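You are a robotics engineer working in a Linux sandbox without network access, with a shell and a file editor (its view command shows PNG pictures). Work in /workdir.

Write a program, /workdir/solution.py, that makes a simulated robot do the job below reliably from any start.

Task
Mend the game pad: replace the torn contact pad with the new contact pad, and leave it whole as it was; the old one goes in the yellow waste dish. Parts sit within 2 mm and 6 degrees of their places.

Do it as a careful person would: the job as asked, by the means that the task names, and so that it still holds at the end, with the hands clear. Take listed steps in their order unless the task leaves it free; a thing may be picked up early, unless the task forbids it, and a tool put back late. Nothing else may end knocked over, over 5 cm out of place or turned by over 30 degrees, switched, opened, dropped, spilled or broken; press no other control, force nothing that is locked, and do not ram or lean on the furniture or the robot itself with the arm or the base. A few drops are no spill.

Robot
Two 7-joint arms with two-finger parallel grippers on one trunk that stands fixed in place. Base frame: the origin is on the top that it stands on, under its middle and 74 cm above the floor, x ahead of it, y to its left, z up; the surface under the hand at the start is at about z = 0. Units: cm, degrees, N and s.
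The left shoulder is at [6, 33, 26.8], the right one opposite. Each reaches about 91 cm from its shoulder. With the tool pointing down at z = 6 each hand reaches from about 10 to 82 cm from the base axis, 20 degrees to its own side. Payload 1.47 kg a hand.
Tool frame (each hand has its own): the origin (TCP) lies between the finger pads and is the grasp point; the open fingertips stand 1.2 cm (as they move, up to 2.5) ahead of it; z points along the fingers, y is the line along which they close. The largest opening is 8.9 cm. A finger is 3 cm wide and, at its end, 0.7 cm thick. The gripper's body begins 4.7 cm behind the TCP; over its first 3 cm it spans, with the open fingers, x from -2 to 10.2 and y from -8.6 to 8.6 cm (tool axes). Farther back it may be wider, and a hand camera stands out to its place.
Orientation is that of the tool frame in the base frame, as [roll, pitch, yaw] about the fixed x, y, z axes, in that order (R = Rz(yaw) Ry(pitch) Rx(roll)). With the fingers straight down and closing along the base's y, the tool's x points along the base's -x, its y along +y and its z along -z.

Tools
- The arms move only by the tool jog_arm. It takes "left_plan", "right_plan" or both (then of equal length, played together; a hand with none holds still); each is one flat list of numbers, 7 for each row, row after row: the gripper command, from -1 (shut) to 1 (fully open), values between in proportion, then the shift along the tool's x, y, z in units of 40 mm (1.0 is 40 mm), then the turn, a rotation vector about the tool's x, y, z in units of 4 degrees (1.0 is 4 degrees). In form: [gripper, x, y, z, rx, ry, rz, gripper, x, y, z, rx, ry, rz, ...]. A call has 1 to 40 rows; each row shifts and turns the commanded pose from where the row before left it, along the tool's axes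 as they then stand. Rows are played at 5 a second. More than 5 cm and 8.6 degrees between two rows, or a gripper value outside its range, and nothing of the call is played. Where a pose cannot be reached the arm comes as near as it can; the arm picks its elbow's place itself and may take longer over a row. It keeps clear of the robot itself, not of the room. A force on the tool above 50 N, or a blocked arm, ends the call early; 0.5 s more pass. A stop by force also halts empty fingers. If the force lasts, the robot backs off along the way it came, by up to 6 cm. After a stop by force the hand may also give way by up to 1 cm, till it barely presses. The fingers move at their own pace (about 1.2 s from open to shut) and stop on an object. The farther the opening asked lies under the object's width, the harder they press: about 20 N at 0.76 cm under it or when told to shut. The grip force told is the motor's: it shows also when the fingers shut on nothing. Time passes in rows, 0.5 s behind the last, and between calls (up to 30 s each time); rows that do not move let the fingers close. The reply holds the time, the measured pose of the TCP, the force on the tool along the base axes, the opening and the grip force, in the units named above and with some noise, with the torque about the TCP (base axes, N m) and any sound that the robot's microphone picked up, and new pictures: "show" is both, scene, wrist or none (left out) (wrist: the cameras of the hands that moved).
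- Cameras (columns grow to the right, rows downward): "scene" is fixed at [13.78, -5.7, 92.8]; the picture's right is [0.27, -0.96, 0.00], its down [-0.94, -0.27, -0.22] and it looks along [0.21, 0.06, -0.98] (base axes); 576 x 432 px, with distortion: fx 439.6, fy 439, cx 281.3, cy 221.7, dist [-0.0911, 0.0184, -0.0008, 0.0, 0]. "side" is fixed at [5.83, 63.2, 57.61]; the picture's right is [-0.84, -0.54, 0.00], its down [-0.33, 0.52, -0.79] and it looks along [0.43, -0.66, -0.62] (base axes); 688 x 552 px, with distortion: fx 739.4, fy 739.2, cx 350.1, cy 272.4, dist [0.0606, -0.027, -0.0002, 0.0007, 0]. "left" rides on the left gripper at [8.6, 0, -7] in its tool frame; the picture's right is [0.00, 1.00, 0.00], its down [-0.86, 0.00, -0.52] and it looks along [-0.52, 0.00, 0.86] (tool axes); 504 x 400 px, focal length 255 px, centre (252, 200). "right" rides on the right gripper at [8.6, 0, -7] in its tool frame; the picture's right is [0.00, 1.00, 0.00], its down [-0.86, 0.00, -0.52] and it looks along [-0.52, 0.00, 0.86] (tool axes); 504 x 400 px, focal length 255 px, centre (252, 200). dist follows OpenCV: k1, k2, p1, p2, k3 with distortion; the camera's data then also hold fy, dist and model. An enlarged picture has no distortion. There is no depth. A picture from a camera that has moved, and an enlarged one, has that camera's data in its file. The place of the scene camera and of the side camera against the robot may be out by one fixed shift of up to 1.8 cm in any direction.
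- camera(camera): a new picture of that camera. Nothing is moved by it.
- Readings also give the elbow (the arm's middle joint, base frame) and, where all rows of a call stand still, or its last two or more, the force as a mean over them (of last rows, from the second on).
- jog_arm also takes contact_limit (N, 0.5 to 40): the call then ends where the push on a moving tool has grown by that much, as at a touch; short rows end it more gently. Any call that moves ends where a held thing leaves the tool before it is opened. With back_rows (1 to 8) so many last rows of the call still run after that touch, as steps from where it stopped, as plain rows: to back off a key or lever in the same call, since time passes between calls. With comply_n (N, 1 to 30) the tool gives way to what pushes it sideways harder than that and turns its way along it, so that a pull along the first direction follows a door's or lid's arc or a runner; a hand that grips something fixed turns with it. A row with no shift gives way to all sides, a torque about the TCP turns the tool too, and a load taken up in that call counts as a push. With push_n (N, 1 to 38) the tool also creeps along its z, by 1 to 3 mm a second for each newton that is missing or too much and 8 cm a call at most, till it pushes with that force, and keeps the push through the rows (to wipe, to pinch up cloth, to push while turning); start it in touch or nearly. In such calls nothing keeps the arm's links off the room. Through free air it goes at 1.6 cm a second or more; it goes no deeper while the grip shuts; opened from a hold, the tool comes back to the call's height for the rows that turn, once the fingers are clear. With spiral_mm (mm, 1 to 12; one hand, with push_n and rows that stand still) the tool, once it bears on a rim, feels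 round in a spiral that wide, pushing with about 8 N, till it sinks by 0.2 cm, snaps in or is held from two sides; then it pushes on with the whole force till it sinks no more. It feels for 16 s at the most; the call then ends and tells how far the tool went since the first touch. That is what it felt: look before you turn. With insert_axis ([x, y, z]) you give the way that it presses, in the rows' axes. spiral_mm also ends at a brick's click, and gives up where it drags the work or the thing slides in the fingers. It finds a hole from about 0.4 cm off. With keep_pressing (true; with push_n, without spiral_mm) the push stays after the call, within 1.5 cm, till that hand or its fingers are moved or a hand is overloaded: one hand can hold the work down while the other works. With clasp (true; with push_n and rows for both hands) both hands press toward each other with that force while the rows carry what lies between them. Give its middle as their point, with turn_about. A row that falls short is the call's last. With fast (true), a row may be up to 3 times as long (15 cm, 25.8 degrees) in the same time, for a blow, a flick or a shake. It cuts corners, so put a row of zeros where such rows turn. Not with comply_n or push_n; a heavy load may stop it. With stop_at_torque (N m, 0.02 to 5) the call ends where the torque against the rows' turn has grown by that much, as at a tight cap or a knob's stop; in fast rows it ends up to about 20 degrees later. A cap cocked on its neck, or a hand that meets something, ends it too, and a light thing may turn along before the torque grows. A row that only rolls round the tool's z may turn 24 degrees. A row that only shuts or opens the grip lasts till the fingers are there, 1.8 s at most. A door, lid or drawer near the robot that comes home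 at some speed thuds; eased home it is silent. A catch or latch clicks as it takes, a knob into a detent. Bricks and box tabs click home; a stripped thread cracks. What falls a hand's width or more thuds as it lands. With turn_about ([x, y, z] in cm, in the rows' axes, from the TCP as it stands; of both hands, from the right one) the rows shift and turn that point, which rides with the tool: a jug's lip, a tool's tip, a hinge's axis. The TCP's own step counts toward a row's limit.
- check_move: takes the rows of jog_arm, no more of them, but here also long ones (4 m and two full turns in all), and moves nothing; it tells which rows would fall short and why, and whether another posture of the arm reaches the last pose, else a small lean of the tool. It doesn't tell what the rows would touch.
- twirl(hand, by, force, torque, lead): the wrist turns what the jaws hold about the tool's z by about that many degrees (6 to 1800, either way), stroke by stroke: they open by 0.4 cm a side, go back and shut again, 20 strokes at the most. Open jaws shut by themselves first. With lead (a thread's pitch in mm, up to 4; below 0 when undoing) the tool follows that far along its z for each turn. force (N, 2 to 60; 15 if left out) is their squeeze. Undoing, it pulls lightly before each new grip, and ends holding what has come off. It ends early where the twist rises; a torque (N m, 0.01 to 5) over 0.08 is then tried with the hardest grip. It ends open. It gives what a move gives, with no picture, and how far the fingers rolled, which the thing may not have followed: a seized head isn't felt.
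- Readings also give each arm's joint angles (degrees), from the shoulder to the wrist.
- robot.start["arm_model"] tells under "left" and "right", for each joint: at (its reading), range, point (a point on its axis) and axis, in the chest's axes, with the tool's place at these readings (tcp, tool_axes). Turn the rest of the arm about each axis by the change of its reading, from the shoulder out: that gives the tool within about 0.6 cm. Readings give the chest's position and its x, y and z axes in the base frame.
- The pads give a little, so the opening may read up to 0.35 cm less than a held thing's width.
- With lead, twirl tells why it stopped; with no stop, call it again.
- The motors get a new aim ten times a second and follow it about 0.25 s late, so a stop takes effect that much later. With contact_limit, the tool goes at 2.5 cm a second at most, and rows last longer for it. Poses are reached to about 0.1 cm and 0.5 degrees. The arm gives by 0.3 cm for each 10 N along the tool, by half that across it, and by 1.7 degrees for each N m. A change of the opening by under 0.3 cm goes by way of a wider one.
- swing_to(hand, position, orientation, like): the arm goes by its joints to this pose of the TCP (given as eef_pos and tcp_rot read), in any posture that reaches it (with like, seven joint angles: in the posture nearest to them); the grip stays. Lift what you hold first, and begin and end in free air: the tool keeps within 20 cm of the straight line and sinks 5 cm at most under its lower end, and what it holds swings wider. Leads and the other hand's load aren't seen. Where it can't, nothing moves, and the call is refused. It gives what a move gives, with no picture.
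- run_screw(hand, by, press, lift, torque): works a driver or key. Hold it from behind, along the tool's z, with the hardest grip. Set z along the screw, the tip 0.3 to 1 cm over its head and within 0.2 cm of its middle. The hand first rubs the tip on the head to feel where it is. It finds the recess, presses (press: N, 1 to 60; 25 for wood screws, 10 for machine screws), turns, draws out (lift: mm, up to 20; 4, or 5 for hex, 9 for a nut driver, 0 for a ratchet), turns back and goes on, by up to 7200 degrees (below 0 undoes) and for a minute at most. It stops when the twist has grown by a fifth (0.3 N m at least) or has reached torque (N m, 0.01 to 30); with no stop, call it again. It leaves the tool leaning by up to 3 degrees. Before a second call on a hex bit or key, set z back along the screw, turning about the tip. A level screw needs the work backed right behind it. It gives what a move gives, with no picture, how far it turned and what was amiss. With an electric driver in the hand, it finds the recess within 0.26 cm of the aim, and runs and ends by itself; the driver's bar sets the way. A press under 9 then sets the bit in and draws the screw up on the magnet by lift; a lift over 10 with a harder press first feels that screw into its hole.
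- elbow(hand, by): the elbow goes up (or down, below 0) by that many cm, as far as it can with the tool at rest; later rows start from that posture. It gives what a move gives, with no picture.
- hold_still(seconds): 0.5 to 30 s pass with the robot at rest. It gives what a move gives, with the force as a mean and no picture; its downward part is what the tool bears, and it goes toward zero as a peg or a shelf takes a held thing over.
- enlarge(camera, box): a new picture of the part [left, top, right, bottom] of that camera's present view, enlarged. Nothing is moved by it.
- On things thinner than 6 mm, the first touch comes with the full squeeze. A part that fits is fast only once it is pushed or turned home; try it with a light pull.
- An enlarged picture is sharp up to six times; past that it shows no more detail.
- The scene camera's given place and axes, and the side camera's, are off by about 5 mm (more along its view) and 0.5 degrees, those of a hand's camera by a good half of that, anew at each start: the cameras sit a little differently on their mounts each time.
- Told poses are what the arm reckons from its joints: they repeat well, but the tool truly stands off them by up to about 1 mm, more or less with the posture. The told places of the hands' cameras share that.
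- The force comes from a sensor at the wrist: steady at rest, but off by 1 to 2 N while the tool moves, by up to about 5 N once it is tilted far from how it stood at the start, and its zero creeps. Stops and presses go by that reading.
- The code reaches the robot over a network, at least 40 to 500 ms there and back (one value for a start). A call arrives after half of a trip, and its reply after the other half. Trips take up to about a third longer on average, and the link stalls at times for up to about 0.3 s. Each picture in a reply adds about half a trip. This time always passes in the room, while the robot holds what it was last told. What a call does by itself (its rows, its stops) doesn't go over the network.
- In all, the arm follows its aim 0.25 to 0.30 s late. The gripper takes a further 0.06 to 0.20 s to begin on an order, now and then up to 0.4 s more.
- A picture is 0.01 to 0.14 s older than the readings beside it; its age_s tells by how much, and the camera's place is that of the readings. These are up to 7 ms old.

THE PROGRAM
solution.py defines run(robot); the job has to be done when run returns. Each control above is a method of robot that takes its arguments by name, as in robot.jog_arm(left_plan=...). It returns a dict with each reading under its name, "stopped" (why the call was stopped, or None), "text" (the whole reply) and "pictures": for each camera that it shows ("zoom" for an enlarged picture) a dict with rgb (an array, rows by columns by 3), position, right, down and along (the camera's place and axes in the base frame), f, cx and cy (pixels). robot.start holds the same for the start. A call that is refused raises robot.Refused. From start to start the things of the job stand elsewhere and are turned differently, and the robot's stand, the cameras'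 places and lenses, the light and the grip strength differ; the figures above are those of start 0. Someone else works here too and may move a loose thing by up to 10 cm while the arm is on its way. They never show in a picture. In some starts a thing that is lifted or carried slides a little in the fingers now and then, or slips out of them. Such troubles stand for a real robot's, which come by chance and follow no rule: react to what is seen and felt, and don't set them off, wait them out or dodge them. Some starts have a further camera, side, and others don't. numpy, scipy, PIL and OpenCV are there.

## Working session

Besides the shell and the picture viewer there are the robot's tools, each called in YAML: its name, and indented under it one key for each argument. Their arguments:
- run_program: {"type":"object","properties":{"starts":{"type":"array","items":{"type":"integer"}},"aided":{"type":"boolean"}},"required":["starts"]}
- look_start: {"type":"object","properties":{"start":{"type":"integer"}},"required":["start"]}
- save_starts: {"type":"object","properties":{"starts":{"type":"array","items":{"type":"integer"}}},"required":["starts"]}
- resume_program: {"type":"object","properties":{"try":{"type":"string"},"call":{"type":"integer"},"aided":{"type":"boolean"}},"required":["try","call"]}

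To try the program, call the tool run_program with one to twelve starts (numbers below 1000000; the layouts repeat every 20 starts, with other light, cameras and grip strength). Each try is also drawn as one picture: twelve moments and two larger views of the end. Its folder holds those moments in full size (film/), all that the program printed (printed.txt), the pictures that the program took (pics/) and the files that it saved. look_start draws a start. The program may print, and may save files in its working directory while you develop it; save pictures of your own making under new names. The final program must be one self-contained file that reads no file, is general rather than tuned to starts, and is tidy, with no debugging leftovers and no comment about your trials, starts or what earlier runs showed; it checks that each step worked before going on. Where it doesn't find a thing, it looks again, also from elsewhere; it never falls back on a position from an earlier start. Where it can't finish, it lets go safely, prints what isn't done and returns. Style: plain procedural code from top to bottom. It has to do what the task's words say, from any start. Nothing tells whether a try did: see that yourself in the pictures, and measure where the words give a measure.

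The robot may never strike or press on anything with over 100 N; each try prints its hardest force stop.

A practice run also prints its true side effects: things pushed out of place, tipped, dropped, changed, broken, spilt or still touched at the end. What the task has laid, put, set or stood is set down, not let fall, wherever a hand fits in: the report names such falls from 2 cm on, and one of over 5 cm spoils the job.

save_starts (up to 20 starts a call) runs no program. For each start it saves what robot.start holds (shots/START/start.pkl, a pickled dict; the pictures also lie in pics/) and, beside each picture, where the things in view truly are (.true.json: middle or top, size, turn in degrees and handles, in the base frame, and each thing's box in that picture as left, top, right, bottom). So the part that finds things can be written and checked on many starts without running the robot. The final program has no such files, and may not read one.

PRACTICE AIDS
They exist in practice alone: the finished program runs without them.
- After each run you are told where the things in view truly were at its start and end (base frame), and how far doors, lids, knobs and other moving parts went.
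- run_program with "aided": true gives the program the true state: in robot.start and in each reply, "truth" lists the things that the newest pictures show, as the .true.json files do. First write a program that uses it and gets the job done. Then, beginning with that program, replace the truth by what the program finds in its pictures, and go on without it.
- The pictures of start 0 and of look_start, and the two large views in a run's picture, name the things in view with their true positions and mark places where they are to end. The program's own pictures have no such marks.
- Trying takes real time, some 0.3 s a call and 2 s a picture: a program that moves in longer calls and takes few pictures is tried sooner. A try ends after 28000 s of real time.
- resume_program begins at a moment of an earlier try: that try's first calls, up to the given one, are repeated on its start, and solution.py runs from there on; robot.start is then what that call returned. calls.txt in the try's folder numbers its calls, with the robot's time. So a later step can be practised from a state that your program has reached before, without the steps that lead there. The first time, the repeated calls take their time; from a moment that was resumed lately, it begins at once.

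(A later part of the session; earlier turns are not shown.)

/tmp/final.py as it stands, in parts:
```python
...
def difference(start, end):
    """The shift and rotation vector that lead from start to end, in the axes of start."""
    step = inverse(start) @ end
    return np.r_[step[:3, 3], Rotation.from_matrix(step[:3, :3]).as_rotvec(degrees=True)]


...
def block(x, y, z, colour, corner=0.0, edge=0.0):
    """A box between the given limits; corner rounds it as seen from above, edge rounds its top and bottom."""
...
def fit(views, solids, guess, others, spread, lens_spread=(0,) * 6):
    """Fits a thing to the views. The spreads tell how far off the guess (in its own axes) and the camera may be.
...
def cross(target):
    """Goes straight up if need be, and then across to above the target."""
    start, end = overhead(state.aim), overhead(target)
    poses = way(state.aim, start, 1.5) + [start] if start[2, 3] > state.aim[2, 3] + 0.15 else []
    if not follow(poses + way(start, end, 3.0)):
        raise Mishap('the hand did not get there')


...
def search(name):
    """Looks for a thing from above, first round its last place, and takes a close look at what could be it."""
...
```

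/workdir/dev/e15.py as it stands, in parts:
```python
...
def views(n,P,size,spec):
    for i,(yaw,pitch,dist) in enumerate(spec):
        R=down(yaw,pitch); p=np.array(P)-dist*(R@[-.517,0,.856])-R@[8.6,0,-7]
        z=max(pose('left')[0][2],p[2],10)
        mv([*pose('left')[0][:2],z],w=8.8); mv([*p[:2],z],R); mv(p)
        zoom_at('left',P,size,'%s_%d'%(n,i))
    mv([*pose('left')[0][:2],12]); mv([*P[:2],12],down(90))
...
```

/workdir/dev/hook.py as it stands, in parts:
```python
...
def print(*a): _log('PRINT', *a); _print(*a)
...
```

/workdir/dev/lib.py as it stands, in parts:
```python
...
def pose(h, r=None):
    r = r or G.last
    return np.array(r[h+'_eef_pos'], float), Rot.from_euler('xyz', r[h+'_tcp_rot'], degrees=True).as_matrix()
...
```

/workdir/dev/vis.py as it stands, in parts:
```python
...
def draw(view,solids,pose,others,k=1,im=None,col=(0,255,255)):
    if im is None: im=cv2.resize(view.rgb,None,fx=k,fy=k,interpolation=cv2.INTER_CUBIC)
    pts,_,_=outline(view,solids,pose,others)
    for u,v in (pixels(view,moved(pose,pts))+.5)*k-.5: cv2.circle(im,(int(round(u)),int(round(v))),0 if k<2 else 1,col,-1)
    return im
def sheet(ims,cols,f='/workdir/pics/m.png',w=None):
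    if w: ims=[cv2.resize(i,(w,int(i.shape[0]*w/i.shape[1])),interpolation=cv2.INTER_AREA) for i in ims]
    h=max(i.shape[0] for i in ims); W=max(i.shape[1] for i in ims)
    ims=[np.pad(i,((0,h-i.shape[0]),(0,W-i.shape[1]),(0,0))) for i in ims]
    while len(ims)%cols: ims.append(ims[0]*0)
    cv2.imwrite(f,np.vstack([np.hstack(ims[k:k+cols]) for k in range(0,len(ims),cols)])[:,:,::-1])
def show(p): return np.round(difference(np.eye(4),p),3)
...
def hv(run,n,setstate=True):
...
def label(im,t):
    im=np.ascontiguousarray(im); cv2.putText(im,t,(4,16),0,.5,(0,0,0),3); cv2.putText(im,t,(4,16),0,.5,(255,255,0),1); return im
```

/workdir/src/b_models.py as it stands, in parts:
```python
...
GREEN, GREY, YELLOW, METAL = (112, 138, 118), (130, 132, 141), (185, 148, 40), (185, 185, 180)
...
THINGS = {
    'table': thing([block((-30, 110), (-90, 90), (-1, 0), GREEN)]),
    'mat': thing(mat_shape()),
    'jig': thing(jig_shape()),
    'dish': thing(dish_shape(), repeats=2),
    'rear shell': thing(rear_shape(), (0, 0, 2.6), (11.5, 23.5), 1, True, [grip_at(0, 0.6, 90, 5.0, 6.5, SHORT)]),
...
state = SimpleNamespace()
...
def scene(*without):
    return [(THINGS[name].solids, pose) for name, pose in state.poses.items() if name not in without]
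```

run_program:
  starts: [0,1,4,6,12,17]
  aided: true

```text
start 0: the program ran to its end; ended at 708 s after 521 calls; force stops 0; side effects: none; picture: runs/021_start0/film.png
truly, at the start (base frame, cm): new contact pad middle [50.4, -9.7, 0.3], turned -86.0 degrees; game pad front shell middle [35.2, 6.0, 2.9], turned -90.0 degrees; shoulder key middle [39.1, 9.8, 3.1], turned -90.0 degrees; shoulder key middle [39.1, 2.2, 3.1], turned -90.0 degrees; game pad rear shell middle [35.2, 6.0, 3.7], turned -90.0 degrees; yellow waste dish top [30.5, -11.3, 0.4], turned 22.0 degrees; waste dish middle [30.5, -11.3, 1.2], turned 22.0 degrees; game pad leaflet middle [63.6, 6.0, 13.3], turned -90.0 degrees; parts mat middle [37.2, 29.5, 0.6], turned -90.0 degrees
truly, at the end (base frame, cm): new contact pad middle [36.9, 10.4, 2.5], turned 0.0 degrees; arrow key rubber middle [37.0, 1.6, 2.5], turned -90.0 degrees; game pad board middle [37.0, 6.1, 3.1], turned -89.0 degrees; game pad front shell middle [35.2, 6.0, 2.9], turned -90.0 degrees; inner frame middle [37.0, 6.0, 3.4], turned -90.0 degrees; rumble motor middle [33.8, 11.3, 3.0], turned -89.0 degrees; rumble motor middle [33.8, 0.7, 3.0], turned -89.0 degrees; shoulder key middle [39.1, 9.8, 3.1], turned -90.0 degrees; shoulder key middle [39.1, 2.2, 3.1], turned -90.0 degrees; pouch cell middle [37.0, 6.0, 4.0], turned -90.0 degrees; game pad rear shell middle [35.2, 6.0, 3.7], turned -90.0 degrees; torn contact pad middle [30.6, -11.4, 0.7], turned -158.0 degrees; yellow waste dish top [30.5, -11.3, 0.4], turned 22.0 degrees; waste dish middle [30.5, -11.3, 1.2], turned 22.0 degrees; game pad leaflet middle [63.6, 6.0, 13.3], turned -90.0 degrees; parts mat middle [37.2,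 29.5, 0.6], turned -90.0 degrees
left motor: it slipped out of the fingers; trying again
frame: it is not between the fingers; trying again
The new contact pad is in, the game pad is closed and the torn pad lies in the dish.

start 1: the program ran to its end; ended at 558 s after 525 calls; force stops 0; side effects: none; picture: runs/021_start1/film.png
truly, at the start (base frame, cm): new contact pad middle [38.7, -6.0, 0.3], turned 156.0 degrees; game pad front shell middle [25.2, 6.0, 2.9], turned -90.0 degrees; shoulder key middle [29.1, 9.8, 3.1], turned -90.0 degrees; shoulder key middle [29.1, 2.2, 3.1], turned -90.0 degrees; game pad rear shell middle [25.2, 6.0, 3.7], turned -90.0 degrees; yellow waste dish top [22.9, -12.7, 0.4], turned -26.0 degrees; game pad leaflet middle [53.6, 6.0, 13.3], turned -90.0 degrees; parts mat middle [27.2, 29.5, 0.6], turned -90.0 degrees; waste dish middle [22.9, -12.7, 1.2], turned -26.0 degrees
truly, at the end (base frame, cm): new contact pad middle [27.0, 10.4, 2.5], turned -180.0 degrees; arrow key rubber middle [27.0, 1.6, 2.5], turned -90.0 degrees; game pad front shell middle [25.2, 6.0, 2.9], turned -90.0 degrees; inner frame middle [27.0, 6.0, 3.4], turned -90.0 degrees; rumble motor middle [23.8, 0.7, 3.0], turned -89.0 degrees; shoulder key middle [29.1, 9.8, 3.1], turned -90.0 degrees; shoulder key middle [29.1, 2.2, 3.1], turned -90.0 degrees; pouch cell middle [27.0, 6.0, 4.0], turned -90.0 degrees; game pad rear shell middle [25.2, 6.0, 3.7], turned -90.0 degrees; torn contact pad middle [23.0, -12.6, 0.7], turned -116.0 degrees; yellow waste dish top [22.9, -12.7, 0.4], turned -26.0 degrees; waste dish middle [22.9, -12.7, 1.2], turned -26.0 degrees; game pad leaflet middle [53.6, 6.0, 13.3], turned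 -90.0 degrees; parts mat middle [27.2, 29.5, 0.6], turned -90.0 degrees
The new contact pad is in, the game pad is closed and the torn pad lies in the dish.

start 4: the program ran to its end; ended at 694 s after 613 calls; force stops 0; side effects: none; picture: runs/021_start4/film.png
truly, at the start (base frame, cm): new contact pad middle [38.5, -4.4, 0.3], turned -9.0 degrees; game pad front shell middle [25.1, 11.0, 2.9], turned -90.0 degrees; shoulder key middle [29.1, 14.8, 3.1], turned -90.0 degrees; shoulder key middle [29.1, 7.2, 3.1], turned -90.0 degrees; game pad rear shell middle [25.1, 11.0, 3.7], turned -90.0 degrees; yellow waste dish top [23.0, -6.1, 0.4], turned -2.0 degrees; game pad leaflet middle [53.6, 11.0, 13.3], turned -90.0 degrees; parts mat middle [27.2, 34.5, 0.6], turned -90.0 degrees; waste dish middle [23.0, -6.1, 1.2], turned -2.0 degrees
truly, at the end (base frame, cm): new contact pad middle [27.0, 15.4, 2.5], turned 0.0 degrees; arrow key rubber middle [27.0, 6.6, 2.5], turned -90.0 degrees; game pad front shell middle [25.1, 11.0, 2.9], turned -90.0 degrees; inner frame middle [27.0, 11.0, 3.4], turned -90.0 degrees; rumble motor middle [23.8, 5.7, 3.0], turned -91.0 degrees; shoulder key middle [29.1, 14.8, 3.1], turned -90.0 degrees; shoulder key middle [29.1, 7.2, 3.1], turned -90.0 degrees; game pad rear shell middle [25.1, 11.0, 3.7], turned -90.0 degrees; torn contact pad middle [23.2, -6.0, 0.7], turned -92.0 degrees; yellow waste dish top [23.0, -6.1, 0.4], turned -2.0 degrees; waste dish middle [23.0, -6.1, 1.2], turned -2.0 degrees; game pad leaflet middle [53.6, 11.0, 13.3], turned -90.0 degrees; parts mat middle [27.2, 34.5, 0.6], turned -90.0 degrees
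The new contact pad is in, the game pad is closed and the torn pad lies in the dish.

start 6: the program ran to its end; ended at 720 s after 594 calls; force stops 0; side effects: none; picture: runs/021_start6/film.png
truly, at the start (base frame, cm): new contact pad middle [45.7, -14.5, 0.3], turned -103.0 degrees; game pad front shell middle [35.2, 6.0, 2.9], turned -90.0 degrees; shoulder key middle [39.1, 9.8, 3.1], turned -90.0 degrees; shoulder key middle [39.1, 2.2, 3.1], turned -90.0 degrees; game pad rear shell middle [35.2, 6.0, 3.7], turned -90.0 degrees; yellow waste dish top [34.8, -13.6, 0.4], turned 83.0 degrees; waste dish middle [34.8, -13.6, 1.2], turned 83.0 degrees; parts mat middle [37.2, 29.5, 0.6], turned -90.0 degrees; game pad leaflet middle [63.6, 6.0, 13.3], turned -90.0 degrees
truly, at the end (base frame, cm): new contact pad middle [37.0, 10.4, 2.5], turned -90.0 degrees; arrow key rubber middle [37.0, 1.6, 2.5], turned -90.0 degrees; game pad board middle [37.0, 6.1, 3.1], turned -89.0 degrees; game pad front shell middle [35.2, 6.0, 2.9], turned -90.0 degrees; inner frame middle [37.0, 6.0, 3.4], turned -90.0 degrees; rumble motor middle [33.8, 11.3, 3.0], turned -89.0 degrees; rumble motor middle [33.8, 0.7, 3.0], turned -90.0 degrees; shoulder key middle [39.1, 9.8, 3.1], turned -90.0 degrees; shoulder key middle [39.1, 2.2, 3.1], turned -90.0 degrees; pouch cell middle [37.0, 6.0, 4.0], turned -90.0 degrees; game pad rear shell middle [35.2, 6.0, 3.7], turned -90.0 degrees; torn contact pad middle [35.0, -13.6, 0.7], turned -97.0 degrees; yellow waste dish top [34.8, -13.6, 0.4], turned 83.0 degrees; waste dish middle [34.8, -13.6, 1.2], turned 83.0 degrees; game pad leaflet middle [63.6, 6.0, 13.3], turned -90.0 degrees; parts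 mat middle [37.2, 29.5, 0.6], turned -90.0 degrees
right motor: it is not between the fingers; trying again
The new contact pad is in, the game pad is closed and the torn pad lies in the dish.

start 12: the program ran to its end; ended at 747 s after 552 calls; force stops 0; side effects: none; picture: runs/021_start12/film.png
truly, at the start (base frame, cm): new contact pad middle [11.1, 0.6, 0.3], turned -13.0 degrees; game pad front shell middle [25.2, 6.0, 2.9], turned -90.0 degrees; shoulder key middle [29.1, 9.8, 3.1], turned -90.0 degrees; shoulder key middle [29.1, 2.2, 3.1], turned -90.0 degrees; game pad rear shell middle [25.2, 6.0, 3.7], turned -90.0 degrees; yellow waste dish top [25.9, -12.1, 0.4], turned 70.0 degrees; game pad leaflet middle [53.6, 6.0, 13.3], turned -90.0 degrees; parts mat middle [27.2, 29.5, 0.6], turned -90.0 degrees; waste dish middle [25.9, -12.1, 1.2], turned 70.0 degrees
truly, at the end (base frame, cm): new contact pad middle [27.0, 10.4, 2.5], turned 0.0 degrees; game pad board middle [26.9, 6.0, 3.1], turned -90.0 degrees; game pad front shell middle [25.2, 6.0, 2.9], turned -90.0 degrees; inner frame middle [27.0, 6.0, 3.4], turned -90.0 degrees; rumble motor middle [23.8, 11.3, 3.0], turned -89.0 degrees; rumble motor middle [23.8, 0.7, 3.0], turned -90.0 degrees; shoulder key middle [29.1, 9.8, 3.1], turned -90.0 degrees; shoulder key middle [29.1, 2.2, 3.1], turned -90.0 degrees; pouch cell middle [27.0, 6.0, 4.0], turned -90.0 degrees; game pad rear shell middle [25.2, 6.0, 3.7], turned -90.0 degrees; torn contact pad middle [26.0, -12.2, 0.7], turned -110.0 degrees; yellow waste dish top [25.9, -12.1, 0.4], turned 70.0 degrees; waste dish middle [25.9, -12.1, 1.2], turned 70.0 degrees; game pad leaflet middle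 [53.6, 6.0, 13.3], turned -90.0 degrees; parts mat middle [27.2, 29.5, 0.6], turned -90.0 degrees
The new contact pad is in, the game pad is closed and the torn pad lies in the dish.

start 17: the program ran to its end; ended at 611 s after 423 calls; force stops 0; side effects: none; picture: runs/021_start17/film.png
truly, at the start (base frame, cm): new contact pad middle [48.7, 6.1, 0.3], turned 118.0 degrees; game pad front shell middle [35.1, 11.0, 2.9], turned -90.0 degrees; shoulder key middle [39.1, 14.8, 3.1], turned -90.0 degrees; shoulder key middle [39.1, 7.2, 3.1], turned -90.0 degrees; game pad rear shell middle [35.1, 11.0, 3.7], turned -90.0 degrees; yellow waste dish top [33.7, -7.6, 0.4], turned -171.0 degrees; waste dish middle [33.7, -7.6, 1.2], turned -171.0 degrees; parts mat middle [37.2, 34.5, 0.6], turned -90.0 degrees; game pad leaflet middle [63.6, 11.0, 13.3], turned -90.0 degrees
truly, at the end (base frame, cm): new contact pad middle [36.9, 15.4, 2.5], turned 180.0 degrees; arrow key rubber middle [37.0, 6.6, 2.5], turned -90.0 degrees; game pad front shell middle [35.1, 11.0, 2.9], turned -90.0 degrees; inner frame middle [37.0, 11.0, 3.4], turned -90.0 degrees; rumble motor middle [33.8, 5.7, 3.0], turned -91.0 degrees; shoulder key middle [39.1, 14.8, 3.1], turned -90.0 degrees; shoulder key middle [39.1, 7.2, 3.1], turned -90.0 degrees; pouch cell middle [37.0, 11.0, 4.0], turned -90.0 degrees; game pad rear shell middle [35.1, 11.0, 3.7], turned -90.0 degrees; torn contact pad middle [33.7, -7.6, 0.7], turned -81.0 degrees; yellow waste dish top [33.7, -7.6, 0.4], turned -171.0 degrees; waste dish middle [33.7, -7.6, 1.2], turned -171.0 degrees; game pad leaflet middle [63.6, 11.0, 13.3], turned -90.0 degrees; parts mat middle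 [37.2, 34.5, 0.6], turned -90.0 degrees
The new contact pad is in, the game pad is closed and the torn pad lies in the dish.
```

```bash
cd /workdir; python dev/sum.py 021; grep -c unreach runs/021*/log.txt; grep -h unreach runs/021*/log.txt | sed 's/^ *//' | sed 's/[0-9.]\+/N/g' | sort | uniq -c | sort -rn | head
```

```text
021_start0 OK | slid rear shell aside v014 | low v030 left motor share 0.20  | low v030 left motor share 0.30  | slid left motor aside v030 | left motor: it slipped out of the fingers; trying again | low v031 left motor share 0.30  | SEARCH left motor t=180 j3=10 | slid frame aside v044 | slid board aside v048 | slid new pad seat v060 | slid board seat v068 | slid board seat v072 | slid frame seat v080 | low v083 frame share 0.14  | frame: it is not between the fingers; trying again | low v084 frame share 0.03  | SEARCH frame t=509 j3=23 | END t=708 cpu=24
021_start1 OK | low v018 cell share 0.44  | slid cell aside v018 | slid frame aside v038 | slid board aside v042 | slid board seat v058 | slid board seat v062 | slid board seat v066 | slid board seat v070 | board: 1.18 .46 .50 1.02 .00 +.00  | slid frame seat v078 | low v102 cell share 0.05  | slid cell seat v102 | END t=558 cpu=22
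021_start4 OK | slid rear shell aside v014 | slid frame aside v038 | slid board aside v042 | board: .92 1.17 .78 1.00 .02 +.02  | slid frame seat v062 | slid frame seat v066 | slid frame seat v070 | slid frame seat v074 | slid frame seat v078 | slid frame seat v082 | slid frame seat v086 | right key: .40 .37 .01S  | low v110 cell share 0.39  | low v110 cell share 0.40  | slid cell seat v110 | low v114 cell share 0.39  | low v114 cell share 0.45  | slid cell seat v114 | low v118 cell share 0.36  | low v118 cell share 0.39  | slid cell seat v118 | rear shell: .81 .82 .04S  | END t=694 cpu=25
021_start6 OK | slid frame aside v038 | slid board aside v042 | slid board seat v058 | board: .35 .57 .57 .63 .02 +.02  | slid frame seat v066 | slid frame seat v070 | slid frame seat v074 | slid frame seat v078 | slid frame seat v082 | slid frame seat v086 | low v093 right motor share 0.03  | right motor: it is not between the fingers; trying again | low v094 right motor share 0.00  | SEARCH right motor t=523 j3=26 | slid left motor seat v103 | rear shell: .84 .85 .35 .07S  | END t=720 cpu=26
021_start12 OK | slid frame aside v038 | slid board aside v042 | board: 1.20 1.23 1.21 1.21 .72 1.12 1.22 1.21 .04 +.04  | slid frame seat v062 | slid frame seat v066 | slid frame seat v070 | slid frame seat v074 | slid frame seat v078 | left motor: .04 +.03 .08 +.00 .00S  | low v096 left key share 0.00  | SEARCH left key t=630 j3=-22 | END t=747 cpu=25
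021_start17 OK | slid board aside v042 | slid torn pad dish v049 | slid board seat v058 | rear shell: .90 .89 .04S  | END t=611 cpu=19
runs/021_start0/log.txt:0
runs/021_start1/log.txt:0
runs/021_start12/log.txt:0
runs/021_start17/log.txt:0
runs/021_start4/log.txt:0
runs/021_start6/log.txt:0
```

```bash
cd /workdir && cat > dev/inhand.py <<'E'
import sys,glob,re,numpy as np
rows={}
for d in sorted(sum([glob.glob('/workdir/runs/%s*'%a) for a in sys.argv[1:]],[])):
    L=open(d+'/log.txt').read().split('\n')
    for i,l in enumerate(L):
        if l.strip().startswith('carry'):
            F=[x for x in L[i+1:i+6] if x.strip().startswith('fit')][:2]
            if len(F)<2: continue
            name=re.search(r'v\d+ (.*) share',F[0])[1]
            r=[]
            for f in F: r+=[float(re.search(r'share (\S+)',f)[1])]+[float(x) for x in re.search(r'\[(.*?)\]',f)[1].replace('|','').split()]
            rows.setdefault(name.replace('left ','').replace('right ',''),{}).setdefault(d.split('start')[-1],[]).append(r)
for n,R in rows.items():
    print(n)
    for s,r in R.items():
        m=np.median(r,0); print('  %3s n=%d tight %.2f [%5.2f %5.2f %4.1f]  wide %.2f [%5.2f %5.2f %5.2f | %4.1f %4.1f %4.1f]'%(s,len(r),m[0],m[1],m[2],m[6],*m[7:]))
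E
python dev/inhand.py 021; grep -h "closed" runs/021*/log.txt | awk 'NR%2==0' | cut -c1-150; grep -h -B1 "search dish t=[0-9][0-9] " runs/021*/log.txt | grep fit
```

```text
rear shell
    0 n=2 tight 0.68 [-0.09 -0.03 -0.1]  wide 0.92 [-0.02 -0.01 -0.32 | -0.7  0.1 -0.1]
    1 n=2 tight 0.83 [-0.02  0.00  0.2]  wide 0.90 [-0.01 -0.01 -0.08 | -0.6  0.2 -0.0]
   12 n=2 tight 0.83 [-0.07  0.02  0.1]  wide 0.90 [-0.06  0.01 -0.10 | -0.8  0.1 -0.1]
   17 n=2 tight 0.90 [-0.01  0.04  0.1]  wide 0.92 [ 0.01  0.02 -0.07 | -0.8  0.2 -0.1]
    4 n=2 tight 0.74 [-0.07  0.03  0.2]  wide 0.83 [-0.04  0.04 -0.15 | -0.6  0.1 -0.2]
    6 n=2 tight 0.84 [-0.10  0.01  0.2]  wide 0.81 [-0.11  0.00  0.04 |  0.1  0.1  0.2]
cell
    0 n=2 tight 0.80 [ 0.03  0.06  0.1]  wide 0.84 [-0.01  0.15 -0.10 |  0.2  0.0  0.2]
    1 n=4 tight 0.70 [-0.01 -0.01  0.0]  wide 0.98 [ 0.00  0.08 -0.24 | -0.1  0.0  0.1]
   12 n=2 tight 0.82 [ 0.01  0.01 -0.2]  wide 0.84 [ 0.00  0.05 -0.05 | -0.4  0.1 -0.2]
   17 n=2 tight 0.95 [-0.01  0.08  0.2]  wide 0.97 [ 0.01  0.16 -0.08 |  0.7  0.0  0.2]
    4 n=8 tight 0.74 [ 0.00  0.02 -0.1]  wide 0.79 [-0.02  0.10 -0.10 | -0.2  0.0  0.0]
    6 n=2 tight 0.94 [-0.01  0.04  0.1]  wide 0.93 [-0.01  0.00  0.04 | -1.3  0.0  0.0]
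key
    0 n=4 tight 0.99 [ 0.01  0.02  0.1]  wide 0.99 [ 0.04  0.02 -0.07 | -0.1  0.3  0.2]
    1 n=4 tight 0.98 [ 0.00  0.00  0.1]  wide 0.89 [ 0.07  0.00 -0.08 |  0.0  0.0  0.1]
   12 n=5 tight 0.94 [-0.01  0.05  0.0]  wide 0.95 [ 0.11  0.04 -0.14 | -0.1 -0.2  0.0]
   17 n=4 tight 0.94 [-0.04 -0.01  0.0]  wide 0.95 [ 0.06 -0.01 -0.10 |  0.0 -0.1  0.0]
    4 n=4 tight 0.99 [-0.03  0.04  0.1]  wide 0.99 [ 0.07  0.04 -0.14 |  0.0  0.2  0.1]
    6 n=4 tight 0.98 [ 0.00  0.07  0.0]  wide 0.99 [ 0.07  0.06 -0.10 | -0.1  0.2 -0.1]
motor
    0 n=5 tight 0.90 [ 0.00  0.01  0.0]  wide 0.91 [ 0.14  0.01 -0.14 |  0.0  0.2 -0.1]
    1 n=4 tight 0.92 [ 0.02  0.00  0.1]  wide 0.92 [ 0.16  0.00 -0.14 |  0.0  0.2  0.1]
   12 n=4 tight 0.87 [ 0.01  0.04  0.1]  wide 0.94 [ 0.23  0.04 -0.21 |  0.0 -0.1  0.1]
   17 n=4 tight 0.94 [-0.02 -0.01  0.0]  wide 0.95 [ 0.08 -0.01 -0.11 |  0.0  0.2  0.0]
    4 n=4 tight 0.88 [-0.01  0.04  0.1]  wide 0.92 [ 0.21  0.04 -0.23 |  0.0 -0.2  0.0]
    6 n=6 tight 0.87 [-0.06  0.06  0.1]  wide 0.94 [ 0.08  0.06 -0.15 |  0.0  0.6  0.1]
frame
    0 n=4 tight 0.78 [-0.04  0.02 -0.2]  wide 0.86 [-0.02  0.07 -0.20 |  0.3  0.0  0.0]
    1 n=4 tight 0.75 [-0.01 -0.02 -0.1]  wide 0.84 [ 0.00  0.04 -0.19 |  0.1  0.1  0.1]
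   12 n=12 tight 0.77 [-0.01  0.01  0.0]  wide 0.85 [-0.04  0.09 -0.21 |  0.2  0.0  0.0]
   17 n=2 tight 0.80 [ 0.00  0.04 -0.1]  wide 0.83 [ 0.01  0.14 -0.17 |  0.5  0.1  0.1]
    4 n=16 tight 0.74 [-0.03  0.01 -0.1]  wide 0.84 [-0.04  0.06 -0.20 |  0.2  0.1 -0.1]
    6 n=14 tight 0.79 [-0.08  0.02 -0.1]  wide 0.86 [-0.06  0.12 -0.20 |  0.2  0.0  0.0]
board
    0 n=6 tight 0.76 [-0.01 -0.01  0.1]  wide 0.93 [-0.01  0.17 -0.13 | -0.2 -0.1  0.0]
    1 n=10 tight 0.74 [ 0.00  0.00  0.2]  wide 0.90 [ 0.00  0.10 -0.18 |  0.1  0.1  0.1]
   12 n=2 tight 0.60 [-0.04  0.04  0.2]  wide 0.81 [-0.04  0.26 -0.29 |  0.1 -0.1 -0.2]
   17 n=4 tight 0.74 [ 0.01  0.07  0.3]  wide 0.83 [ 0.01  0.18 -0.17 |  0.1 -0.1  0.2]
    4 n=2 tight 0.67 [-0.03 -0.01  0.2]  wide 0.87 [-0.04  0.15 -0.29 |  0.3 -0.1 -0.1]
    6 n=4 tight 0.71 [-0.06  0.09  0.2]  wide 0.87 [-0.07  0.20 -0.18 |  0.2  0.0  0.1]
torn pad
    0 n=1 tight 0.89 [-0.02  0.03  0.0]  wide 0.88 [-0.02 -0.01  0.05 |  0.1  0.0  0.0]
    1 n=1 tight 0.76 [ 0.00 -0.02  0.0]  wide 0.75 [ 0.00 -0.08  0.06 | -0.7  0.0  0.0]
   12 n=1 tight 0.94 [-0.04 -0.02  0.1]  wide 0.94 [-0.04  0.00 -0.03 | -1.1  0.0  0.1]
   17 n=1 tight 0.80 [ 0.01  0.01  0.0]  wide 0.94 [ 0.01 -0.06  0.06 | -1.6  0.0  0.1]
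    4 n=1 tight 0.94 [-0.04 -0.07  0.1]  wide 0.94 [-0.04 -0.07 -0.01 | -0.6  0.0  0.1]
    6 n=1 tight 0.94 [-0.07  0.01  0.1]  wide 0.94 [-0.07 -0.04  0.04 | -1.1  0.0  0.0]
new pad
    0 n=3 tight 0.80 [-0.02 -0.02  0.0]  wide 0.81 [-0.02 -0.01 -0.02 | -0.9  0.0  0.0]
    1 n=1 tight 0.90 [ 0.00 -0.06 -0.2]  wide 0.91 [ 0.00 -0.08  0.02 | -0.8  0.1 -0.2]
   12 n=1 tight 0.93 [-0.04  0.02 -0.1]  wide 0.90 [-0.04  0.02 -0.01 | -1.2  0.0 -0.1]
   17 n=1 tight 0.93 [ 0.01 -0.01  0.3]  wide 0.94 [ 0.01 -0.03  0.02 | -1.0  0.0  0.2]
    4 n=1 tight 0.78 [-0.04 -0.05  0.0]  wide 0.77 [-0.04 -0.03 -0.02 | -0.4  0.0  0.0]
    6 n=1 tight 0.90 [-0.06  0.02  0.2]  wide 0.92 [-0.06 -0.03  0.05 | -0.8  0.0  0.2]
fit v004 closed share 0.86 (36.96 6.03 -0.00 y0.0 t0.0) [-0.00 -0.00 0.00 | 0.0 0.0 -0.0] [0.09 0.18 0.21 | 0.1 0.2 0.0] 
fit v004 closed share 0.83 (26.98 5.98 -0.00 y-0.0 t0.0) [-0.43 0.50 0.00 | 0.0 0.0 -0.0] [0.18 -0.07 -0.51 | -0.1 0.1 -0.2] 
PRINT The new contact pad is in, the game pad is closed and the torn pad lies in the dish.
fit v004 closed share 0.83 (27.04 5.92 -0.00 y-0.1 t0.0) [0.00 0.00 0.00 | 0.0 0.0 -0.0] [0.12 -0.26 0.12 | 0.1 0.2 0.2] 
fit v004 closed share 0.84 (36.96 10.99 -0.00 y0.0 t0.0) [0.09 0.53 0.00 | 0.0 0.0 0.0] [0.19 -0.27 -0.05 | -0.0 0.2 -0.2] 
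PRINT The new contact pad is in, the game pad is closed and the torn pad lies in the dish.
fit v004 closed share 0.81 (26.98 10.97 -0.00 y-0.0 t0.0) [0.00 -0.00 0.00 | 0.0 0.0 -0.0] [-0.07 0.19 -0.01 | 0.1 -0.2 0.1] 
fit v004 closed share 0.85 (36.91 6.03 -0.00 y0.0 t0.0) [0.56 0.26 0.00 | 0.0 0.0 0.0] [0.03 -0.25 0.33 | -0.0 -0.4 0.1] 
PRINT The new contact pad is in, the game pad is closed and the torn pad lies in the dish.
  fit v006 mat share 0.79 (37.12 29.48 -0.00 y-0.1 t0.0) [-0.00 -0.02 0.00 | 0.0 0.0 0.0]  
  fit v006 mat share 0.72 (27.19 29.50 -0.00 y-0.0 t0.0) [0.00 -0.00 0.00 | 0.0 0.0 0.0]  
  fit v006 mat share 0.72 (27.21 29.42 -0.00 y-0.2 t0.0) [-0.00 0.00 0.00 | 0.0 0.0 -0.0]  
  fit v006 mat share 0.83 (37.12 34.43 -0.00 y0.0 t0.0) [0.00 -0.01 0.00 | 0.0 0.0 -0.0]  
  fit v007 mat share 0.77 (27.24 34.51 -0.00 y-0.1 t0.0) [-0.00 -0.01 0.00 | 0.0 0.0 0.0]  
  fit v006 mat share 0.75 (37.11 29.48 -0.00 y-0.1 t0.0) [0.00 -0.01 0.00 | 0.0 0.0 0.0]  
```

```bash
cd /workdir && grep -n "board" runs/021_start12/log.txt | cut -c1-130; cat > /tmp/t.py <<'E'
exec(open('/workdir/dev/vis.py').read())
ims=[]
for n in (41,43,57,58):
    v=hv('021_start12',n); nm,g,p,sp,_=v.fits[0]
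    ims.append(label(draw(v,THINGS[nm].solids,p,scene(nm),2),'%d %s'%(n,nm)))
    print([ (t['centre'],t['size']) for t in v.truth if 'board' in t['name']],show(p))
sheet(ims,2,w=900)
E
python /tmp/t.py
```

```text
132:bring board aside t=230 j3=11
133:  fit v040 board share 0.61 (26.97 5.97 2.90 y0.1 t0.0) [-0.07 0.05 0.00 | 0.0 0.0 0.3]  
134:  pick board False t=233 j3=0
136:    fit v041 board share 0.61 (26.96 5.94 2.90 y0.1 t0.0) [-0.00 -0.03 0.00 | 0.0 0.0 0.0]  
140:      fit v042 board share 0.60 (28.35 29.42 4.86 y0.0 t0.4) [-0.03 0.00 0.00 | -0.0 -0.0 0.3]  
141:      fit v042 board share 0.93 (28.34 29.54 4.53 y-0.4 t0.5) [-0.04 0.12 -0.34 | 0.1 0.0 -0.2]  
145:  fit v043 board share 0.71 (28.47 29.26 1.20 y0.2 t0.0) [0.06 -0.16 0.00 | 0.0 0.0 0.4]  
186:bring board seat t=325 j3=-31
187:  fit v056 board share 0.66 (28.47 29.20 1.20 y0.3 t0.0) [-0.00 -0.06 0.00 | 0.0 0.0 0.1]  
188:  pick board True t=328 j3=-43
190:    fit v057 board share 0.59 (28.45 29.06 1.20 y0.6 t0.0) [-0.01 -0.14 0.00 | 0.0 0.0 0.3]  
193:    fit v058 board share 0.60 (26.98 5.95 4.72 y0.5 t0.1) [-0.04 0.08 0.00 | 0.0 -0.0 0.2]  
194:    fit v058 board share 0.68 (26.98 6.26 4.47 y0.2 t0.2) [-0.04 0.39 -0.24 | 0.1 -0.1 -0.2]  
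208:  fit v059 board share 0.59 (26.91 5.84 2.90 y0.3 t0.0) [-0.05 -0.10 0.00 | 0.0 0.0 0.1]  
[([27.0, 6.0, 3.1], [11.0, 3.6, 0.4])] [26.962  5.941  2.9    0.     0.     0.129]
[([28.4, 29.4, 1.4], [11.0, 3.6, 0.4])] [28.468 29.26   1.2    0.     0.     0.215]
[([28.4, 29.4, 1.4], [11.0, 3.6, 0.4])] [28.455 29.064  1.2    0.     0.     0.605]
[([27.0, 6.3, 4.9], [11.0, 3.6, 0.4])] [26.979  5.951  4.719 -0.073 -0.096  0.534]
```

View /workdir/pics/m.png

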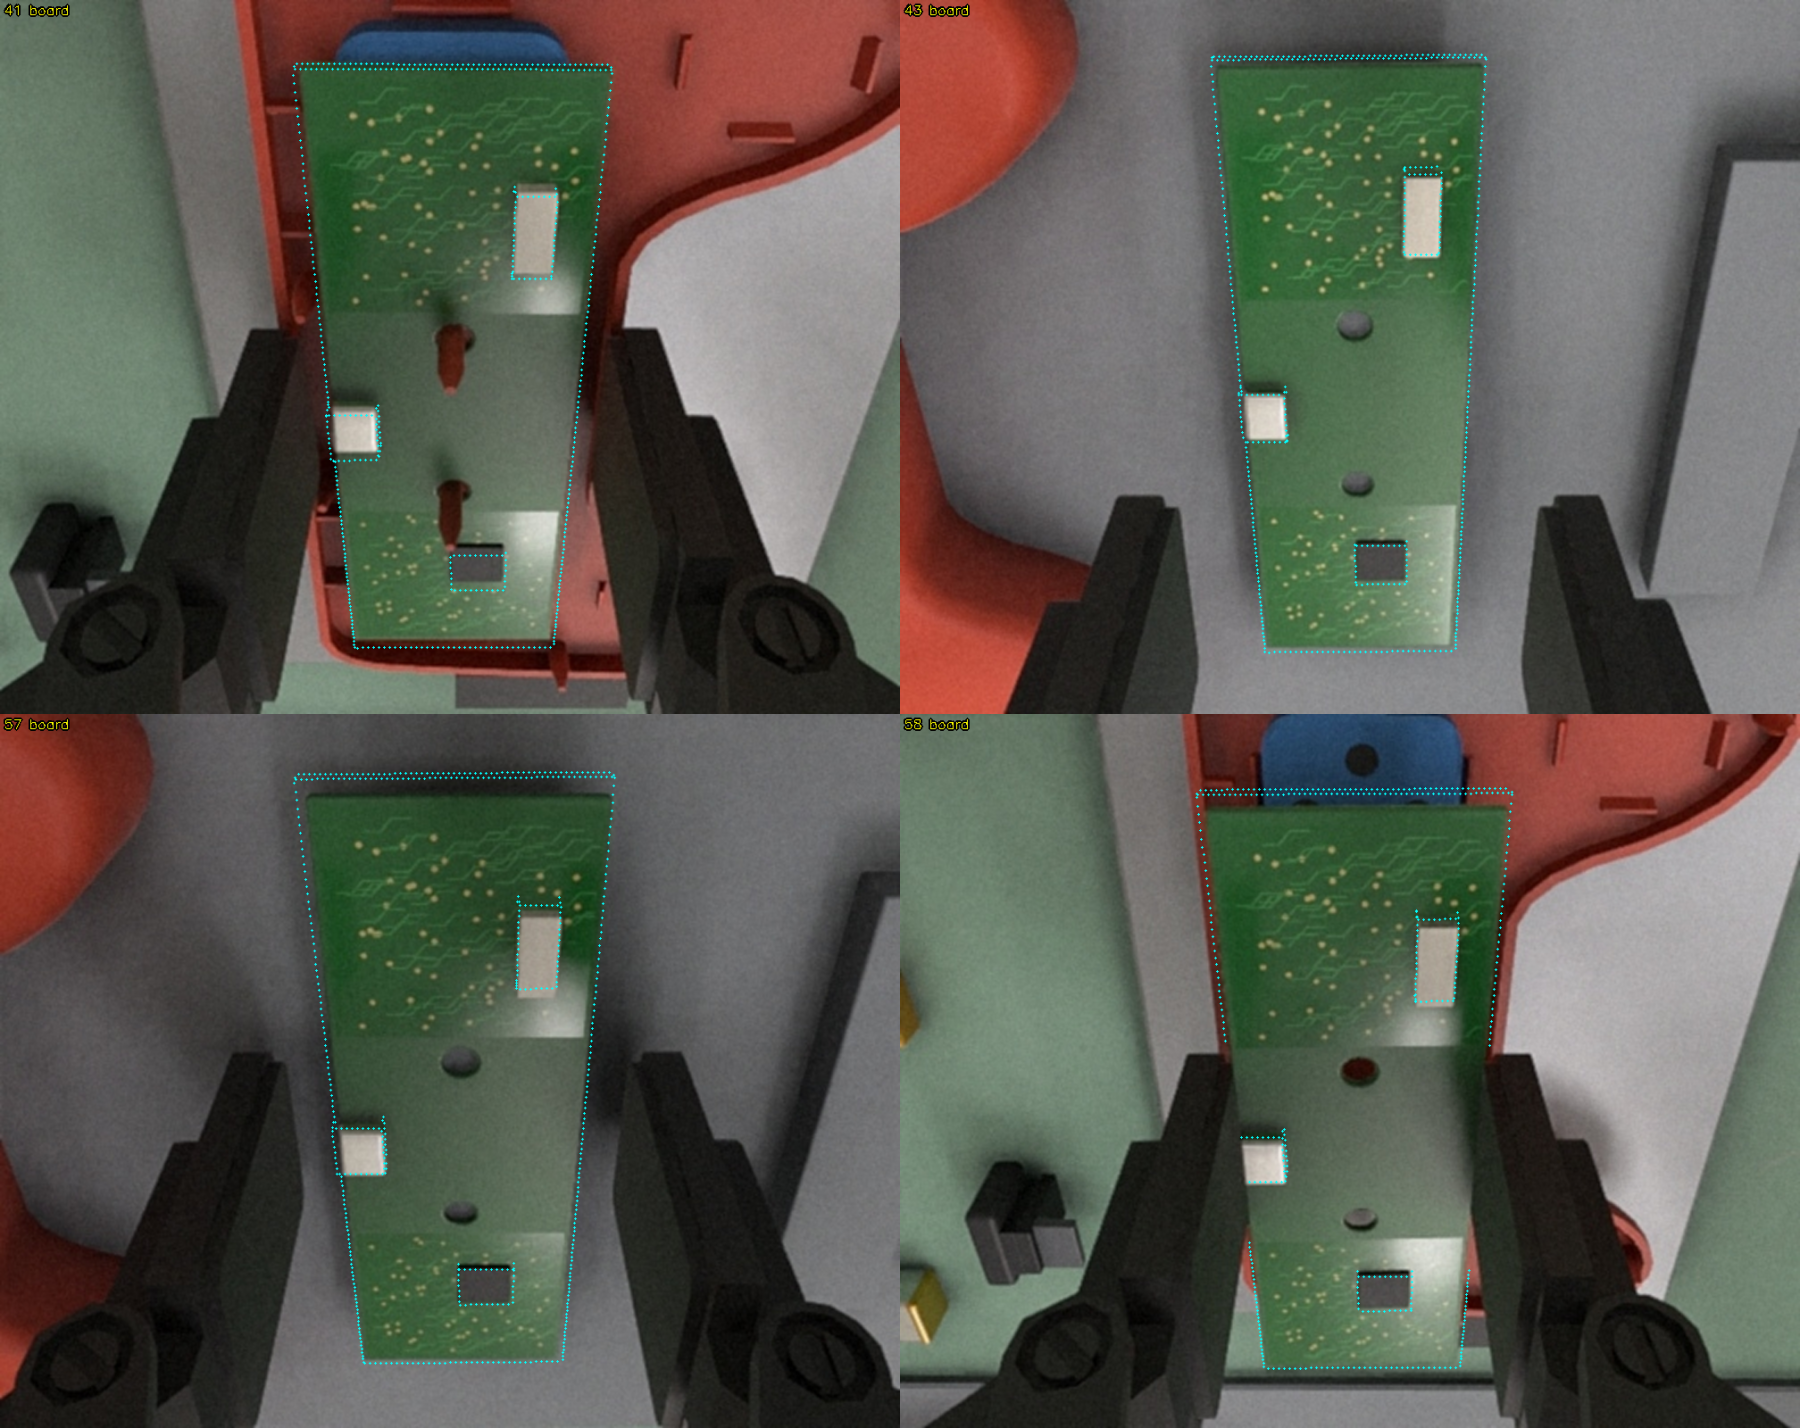

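```bash
cd /workdir && cat >> dev/vis.py <<'E'
def dataset(runs,names=None,inhand=False):
    out=[]
    for d in sorted(sum([glob.glob('/workdir/runs/%s*'%a) for a in runs],[])):
        r=d.split('/')[-1]
        for f in sorted(glob.glob(d+'/v*.fit')):
            n=int(f[-7:-4]); v=hv(r,n)
            if not v.fits: continue
            nm,g,p,sp,nv=v.fits[-1] if v.p['load'] is None else v.fits[0]
            if names and nm not in names: continue
            if (v.p['load']==nm)!=inhand: continue
            vs=[v]
            if nv>1: vs=[hv(r,k,False) for k in range(n-nv+1,n)]+[v]
            out.append(SimpleNamespace(run=r,n=n,name=nm,pose=p,views=vs,lens=v.p['lens'],others=scene(nm),spread=sp))
    return out
E
cat > /tmp/t.py <<'E'
exec(open('/workdir/dev/vis.py').read())
D=dataset(['020','021'],['mat','board','frame','dish'])
D=[d for d in D if d.name in('mat','dish') and len(d.views)==2 and d.n<12 or d.name in('board','frame')]
print(len(D))
up=np.array([0,-.517,-.856])   # vertical up in camera axes for pitch 0
v=D[0].views[0]; up=v.camera[:3,:3].T@[0,0,1]; print(up)
fw=np.cross([1,0,0],up)
mat=[block((-15,15),(-9.5,9.5),(0,.4),GREY,.9)]+THINGS['mat'].solids[1:]
for nm in ('mat','dish'):
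  for d in [d for d in D if d.name==nm]:
    state.lens=d.lens
    p,s=fit(d.views,mat if nm=='mat' else THINGS[nm].solids,d.pose,d.others,(.2,.2,0,0,0,1),(0.1,.3,.3,0,0,0)); dl=difference(d.lens,state.lens)[:3]
    print(nm,d.run,round(s,2),'up %.2f fw %.2f side %.2f'%(dl@up,dl@fw,dl[0]),np.round(p[:2,3],2))
for nm in ('board','frame'):
  R={}
  for d in [d for d in D if d.name==nm]:
    state.lens=d.lens
    p,s=fit(d.views,THINGS[nm].solids,d.pose,d.others,(.2,.3,.3,0,0,1))
    if s>.6: R.setdefault(d.run,[]).append((s,p[2,3]-d.pose[2,3]))
  print(nm,{k:np.round(np.median(r,0),2).tolist() for k,r in R.items()})
E
time python /tmp/t.py
```

```text
157
[-0.0032395   0.51921985 -0.85463457]
mat 020_start10 0.82 up 0.33 fw -0.11 side 0.01 [27.13 29.47]
mat 021_start0 0.85 up 0.30 fw -0.08 side 0.01 [37.11 29.53]
mat 021_start1 0.8 up 0.32 fw -0.07 side 0.01 [27.16 29.57]
mat 021_start12 0.8 up 0.33 fw -0.10 side 0.02 [27.2  29.46]
mat 021_start17 0.85 up 0.28 fw -0.07 side 0.02 [37.1 34.5]
mat 021_start4 0.82 up 0.31 fw -0.10 side 0.02 [27.23 34.55]
mat 021_start6 0.83 up 0.30 fw -0.07 side 0.01 [37.08 29.55]
dish 020_start10 0.66 up 0.05 fw 0.21 side 0.10 [ 29.13 -15.12]
dish 021_start0 0.71 up 0.06 fw -0.02 side -0.04 [ 30.47 -11.43]
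dish 021_start1 0.8 up 0.02 fw 0.07 side 0.01 [ 22.89 -12.83]
dish 021_start12 0.82 up -0.34 fw 0.19 side -0.02 [ 25.9  -12.19]
dish 021_start17 0.75 up 0.02 fw 0.13 side -0.04 [33.7  -7.62]
dish 021_start4 0.69 up 0.04 fw 0.06 side 0.02 [23.03 -6.25]
dish 021_start6 0.72 up -0.32 fw 0.27 side 0.01 [ 34.75 -13.52]
board {'020_start10': [0.73, -0.2], '021_start0': [0.76, -0.21], '021_start1': [0.75, -0.18], '021_start12': [0.73, -0.27], '021_start17': [0.77, -0.21], '021_start4': [0.7, -0.17], '021_start6': [0.77, -0.2]}
frame {'020_start10': [0.95, -0.16], '021_start0': [0.96, -0.18], '021_start1': [0.94, -0.17], '021_start12': [0.94, -0.2], '021_start17': [0.94, -0.15], '021_start4': [0.88, -0.16], '021_start6': [0.92, -0.16]}
real	0m21.529s
user	0m36.395s
sys	0m0.867s
```

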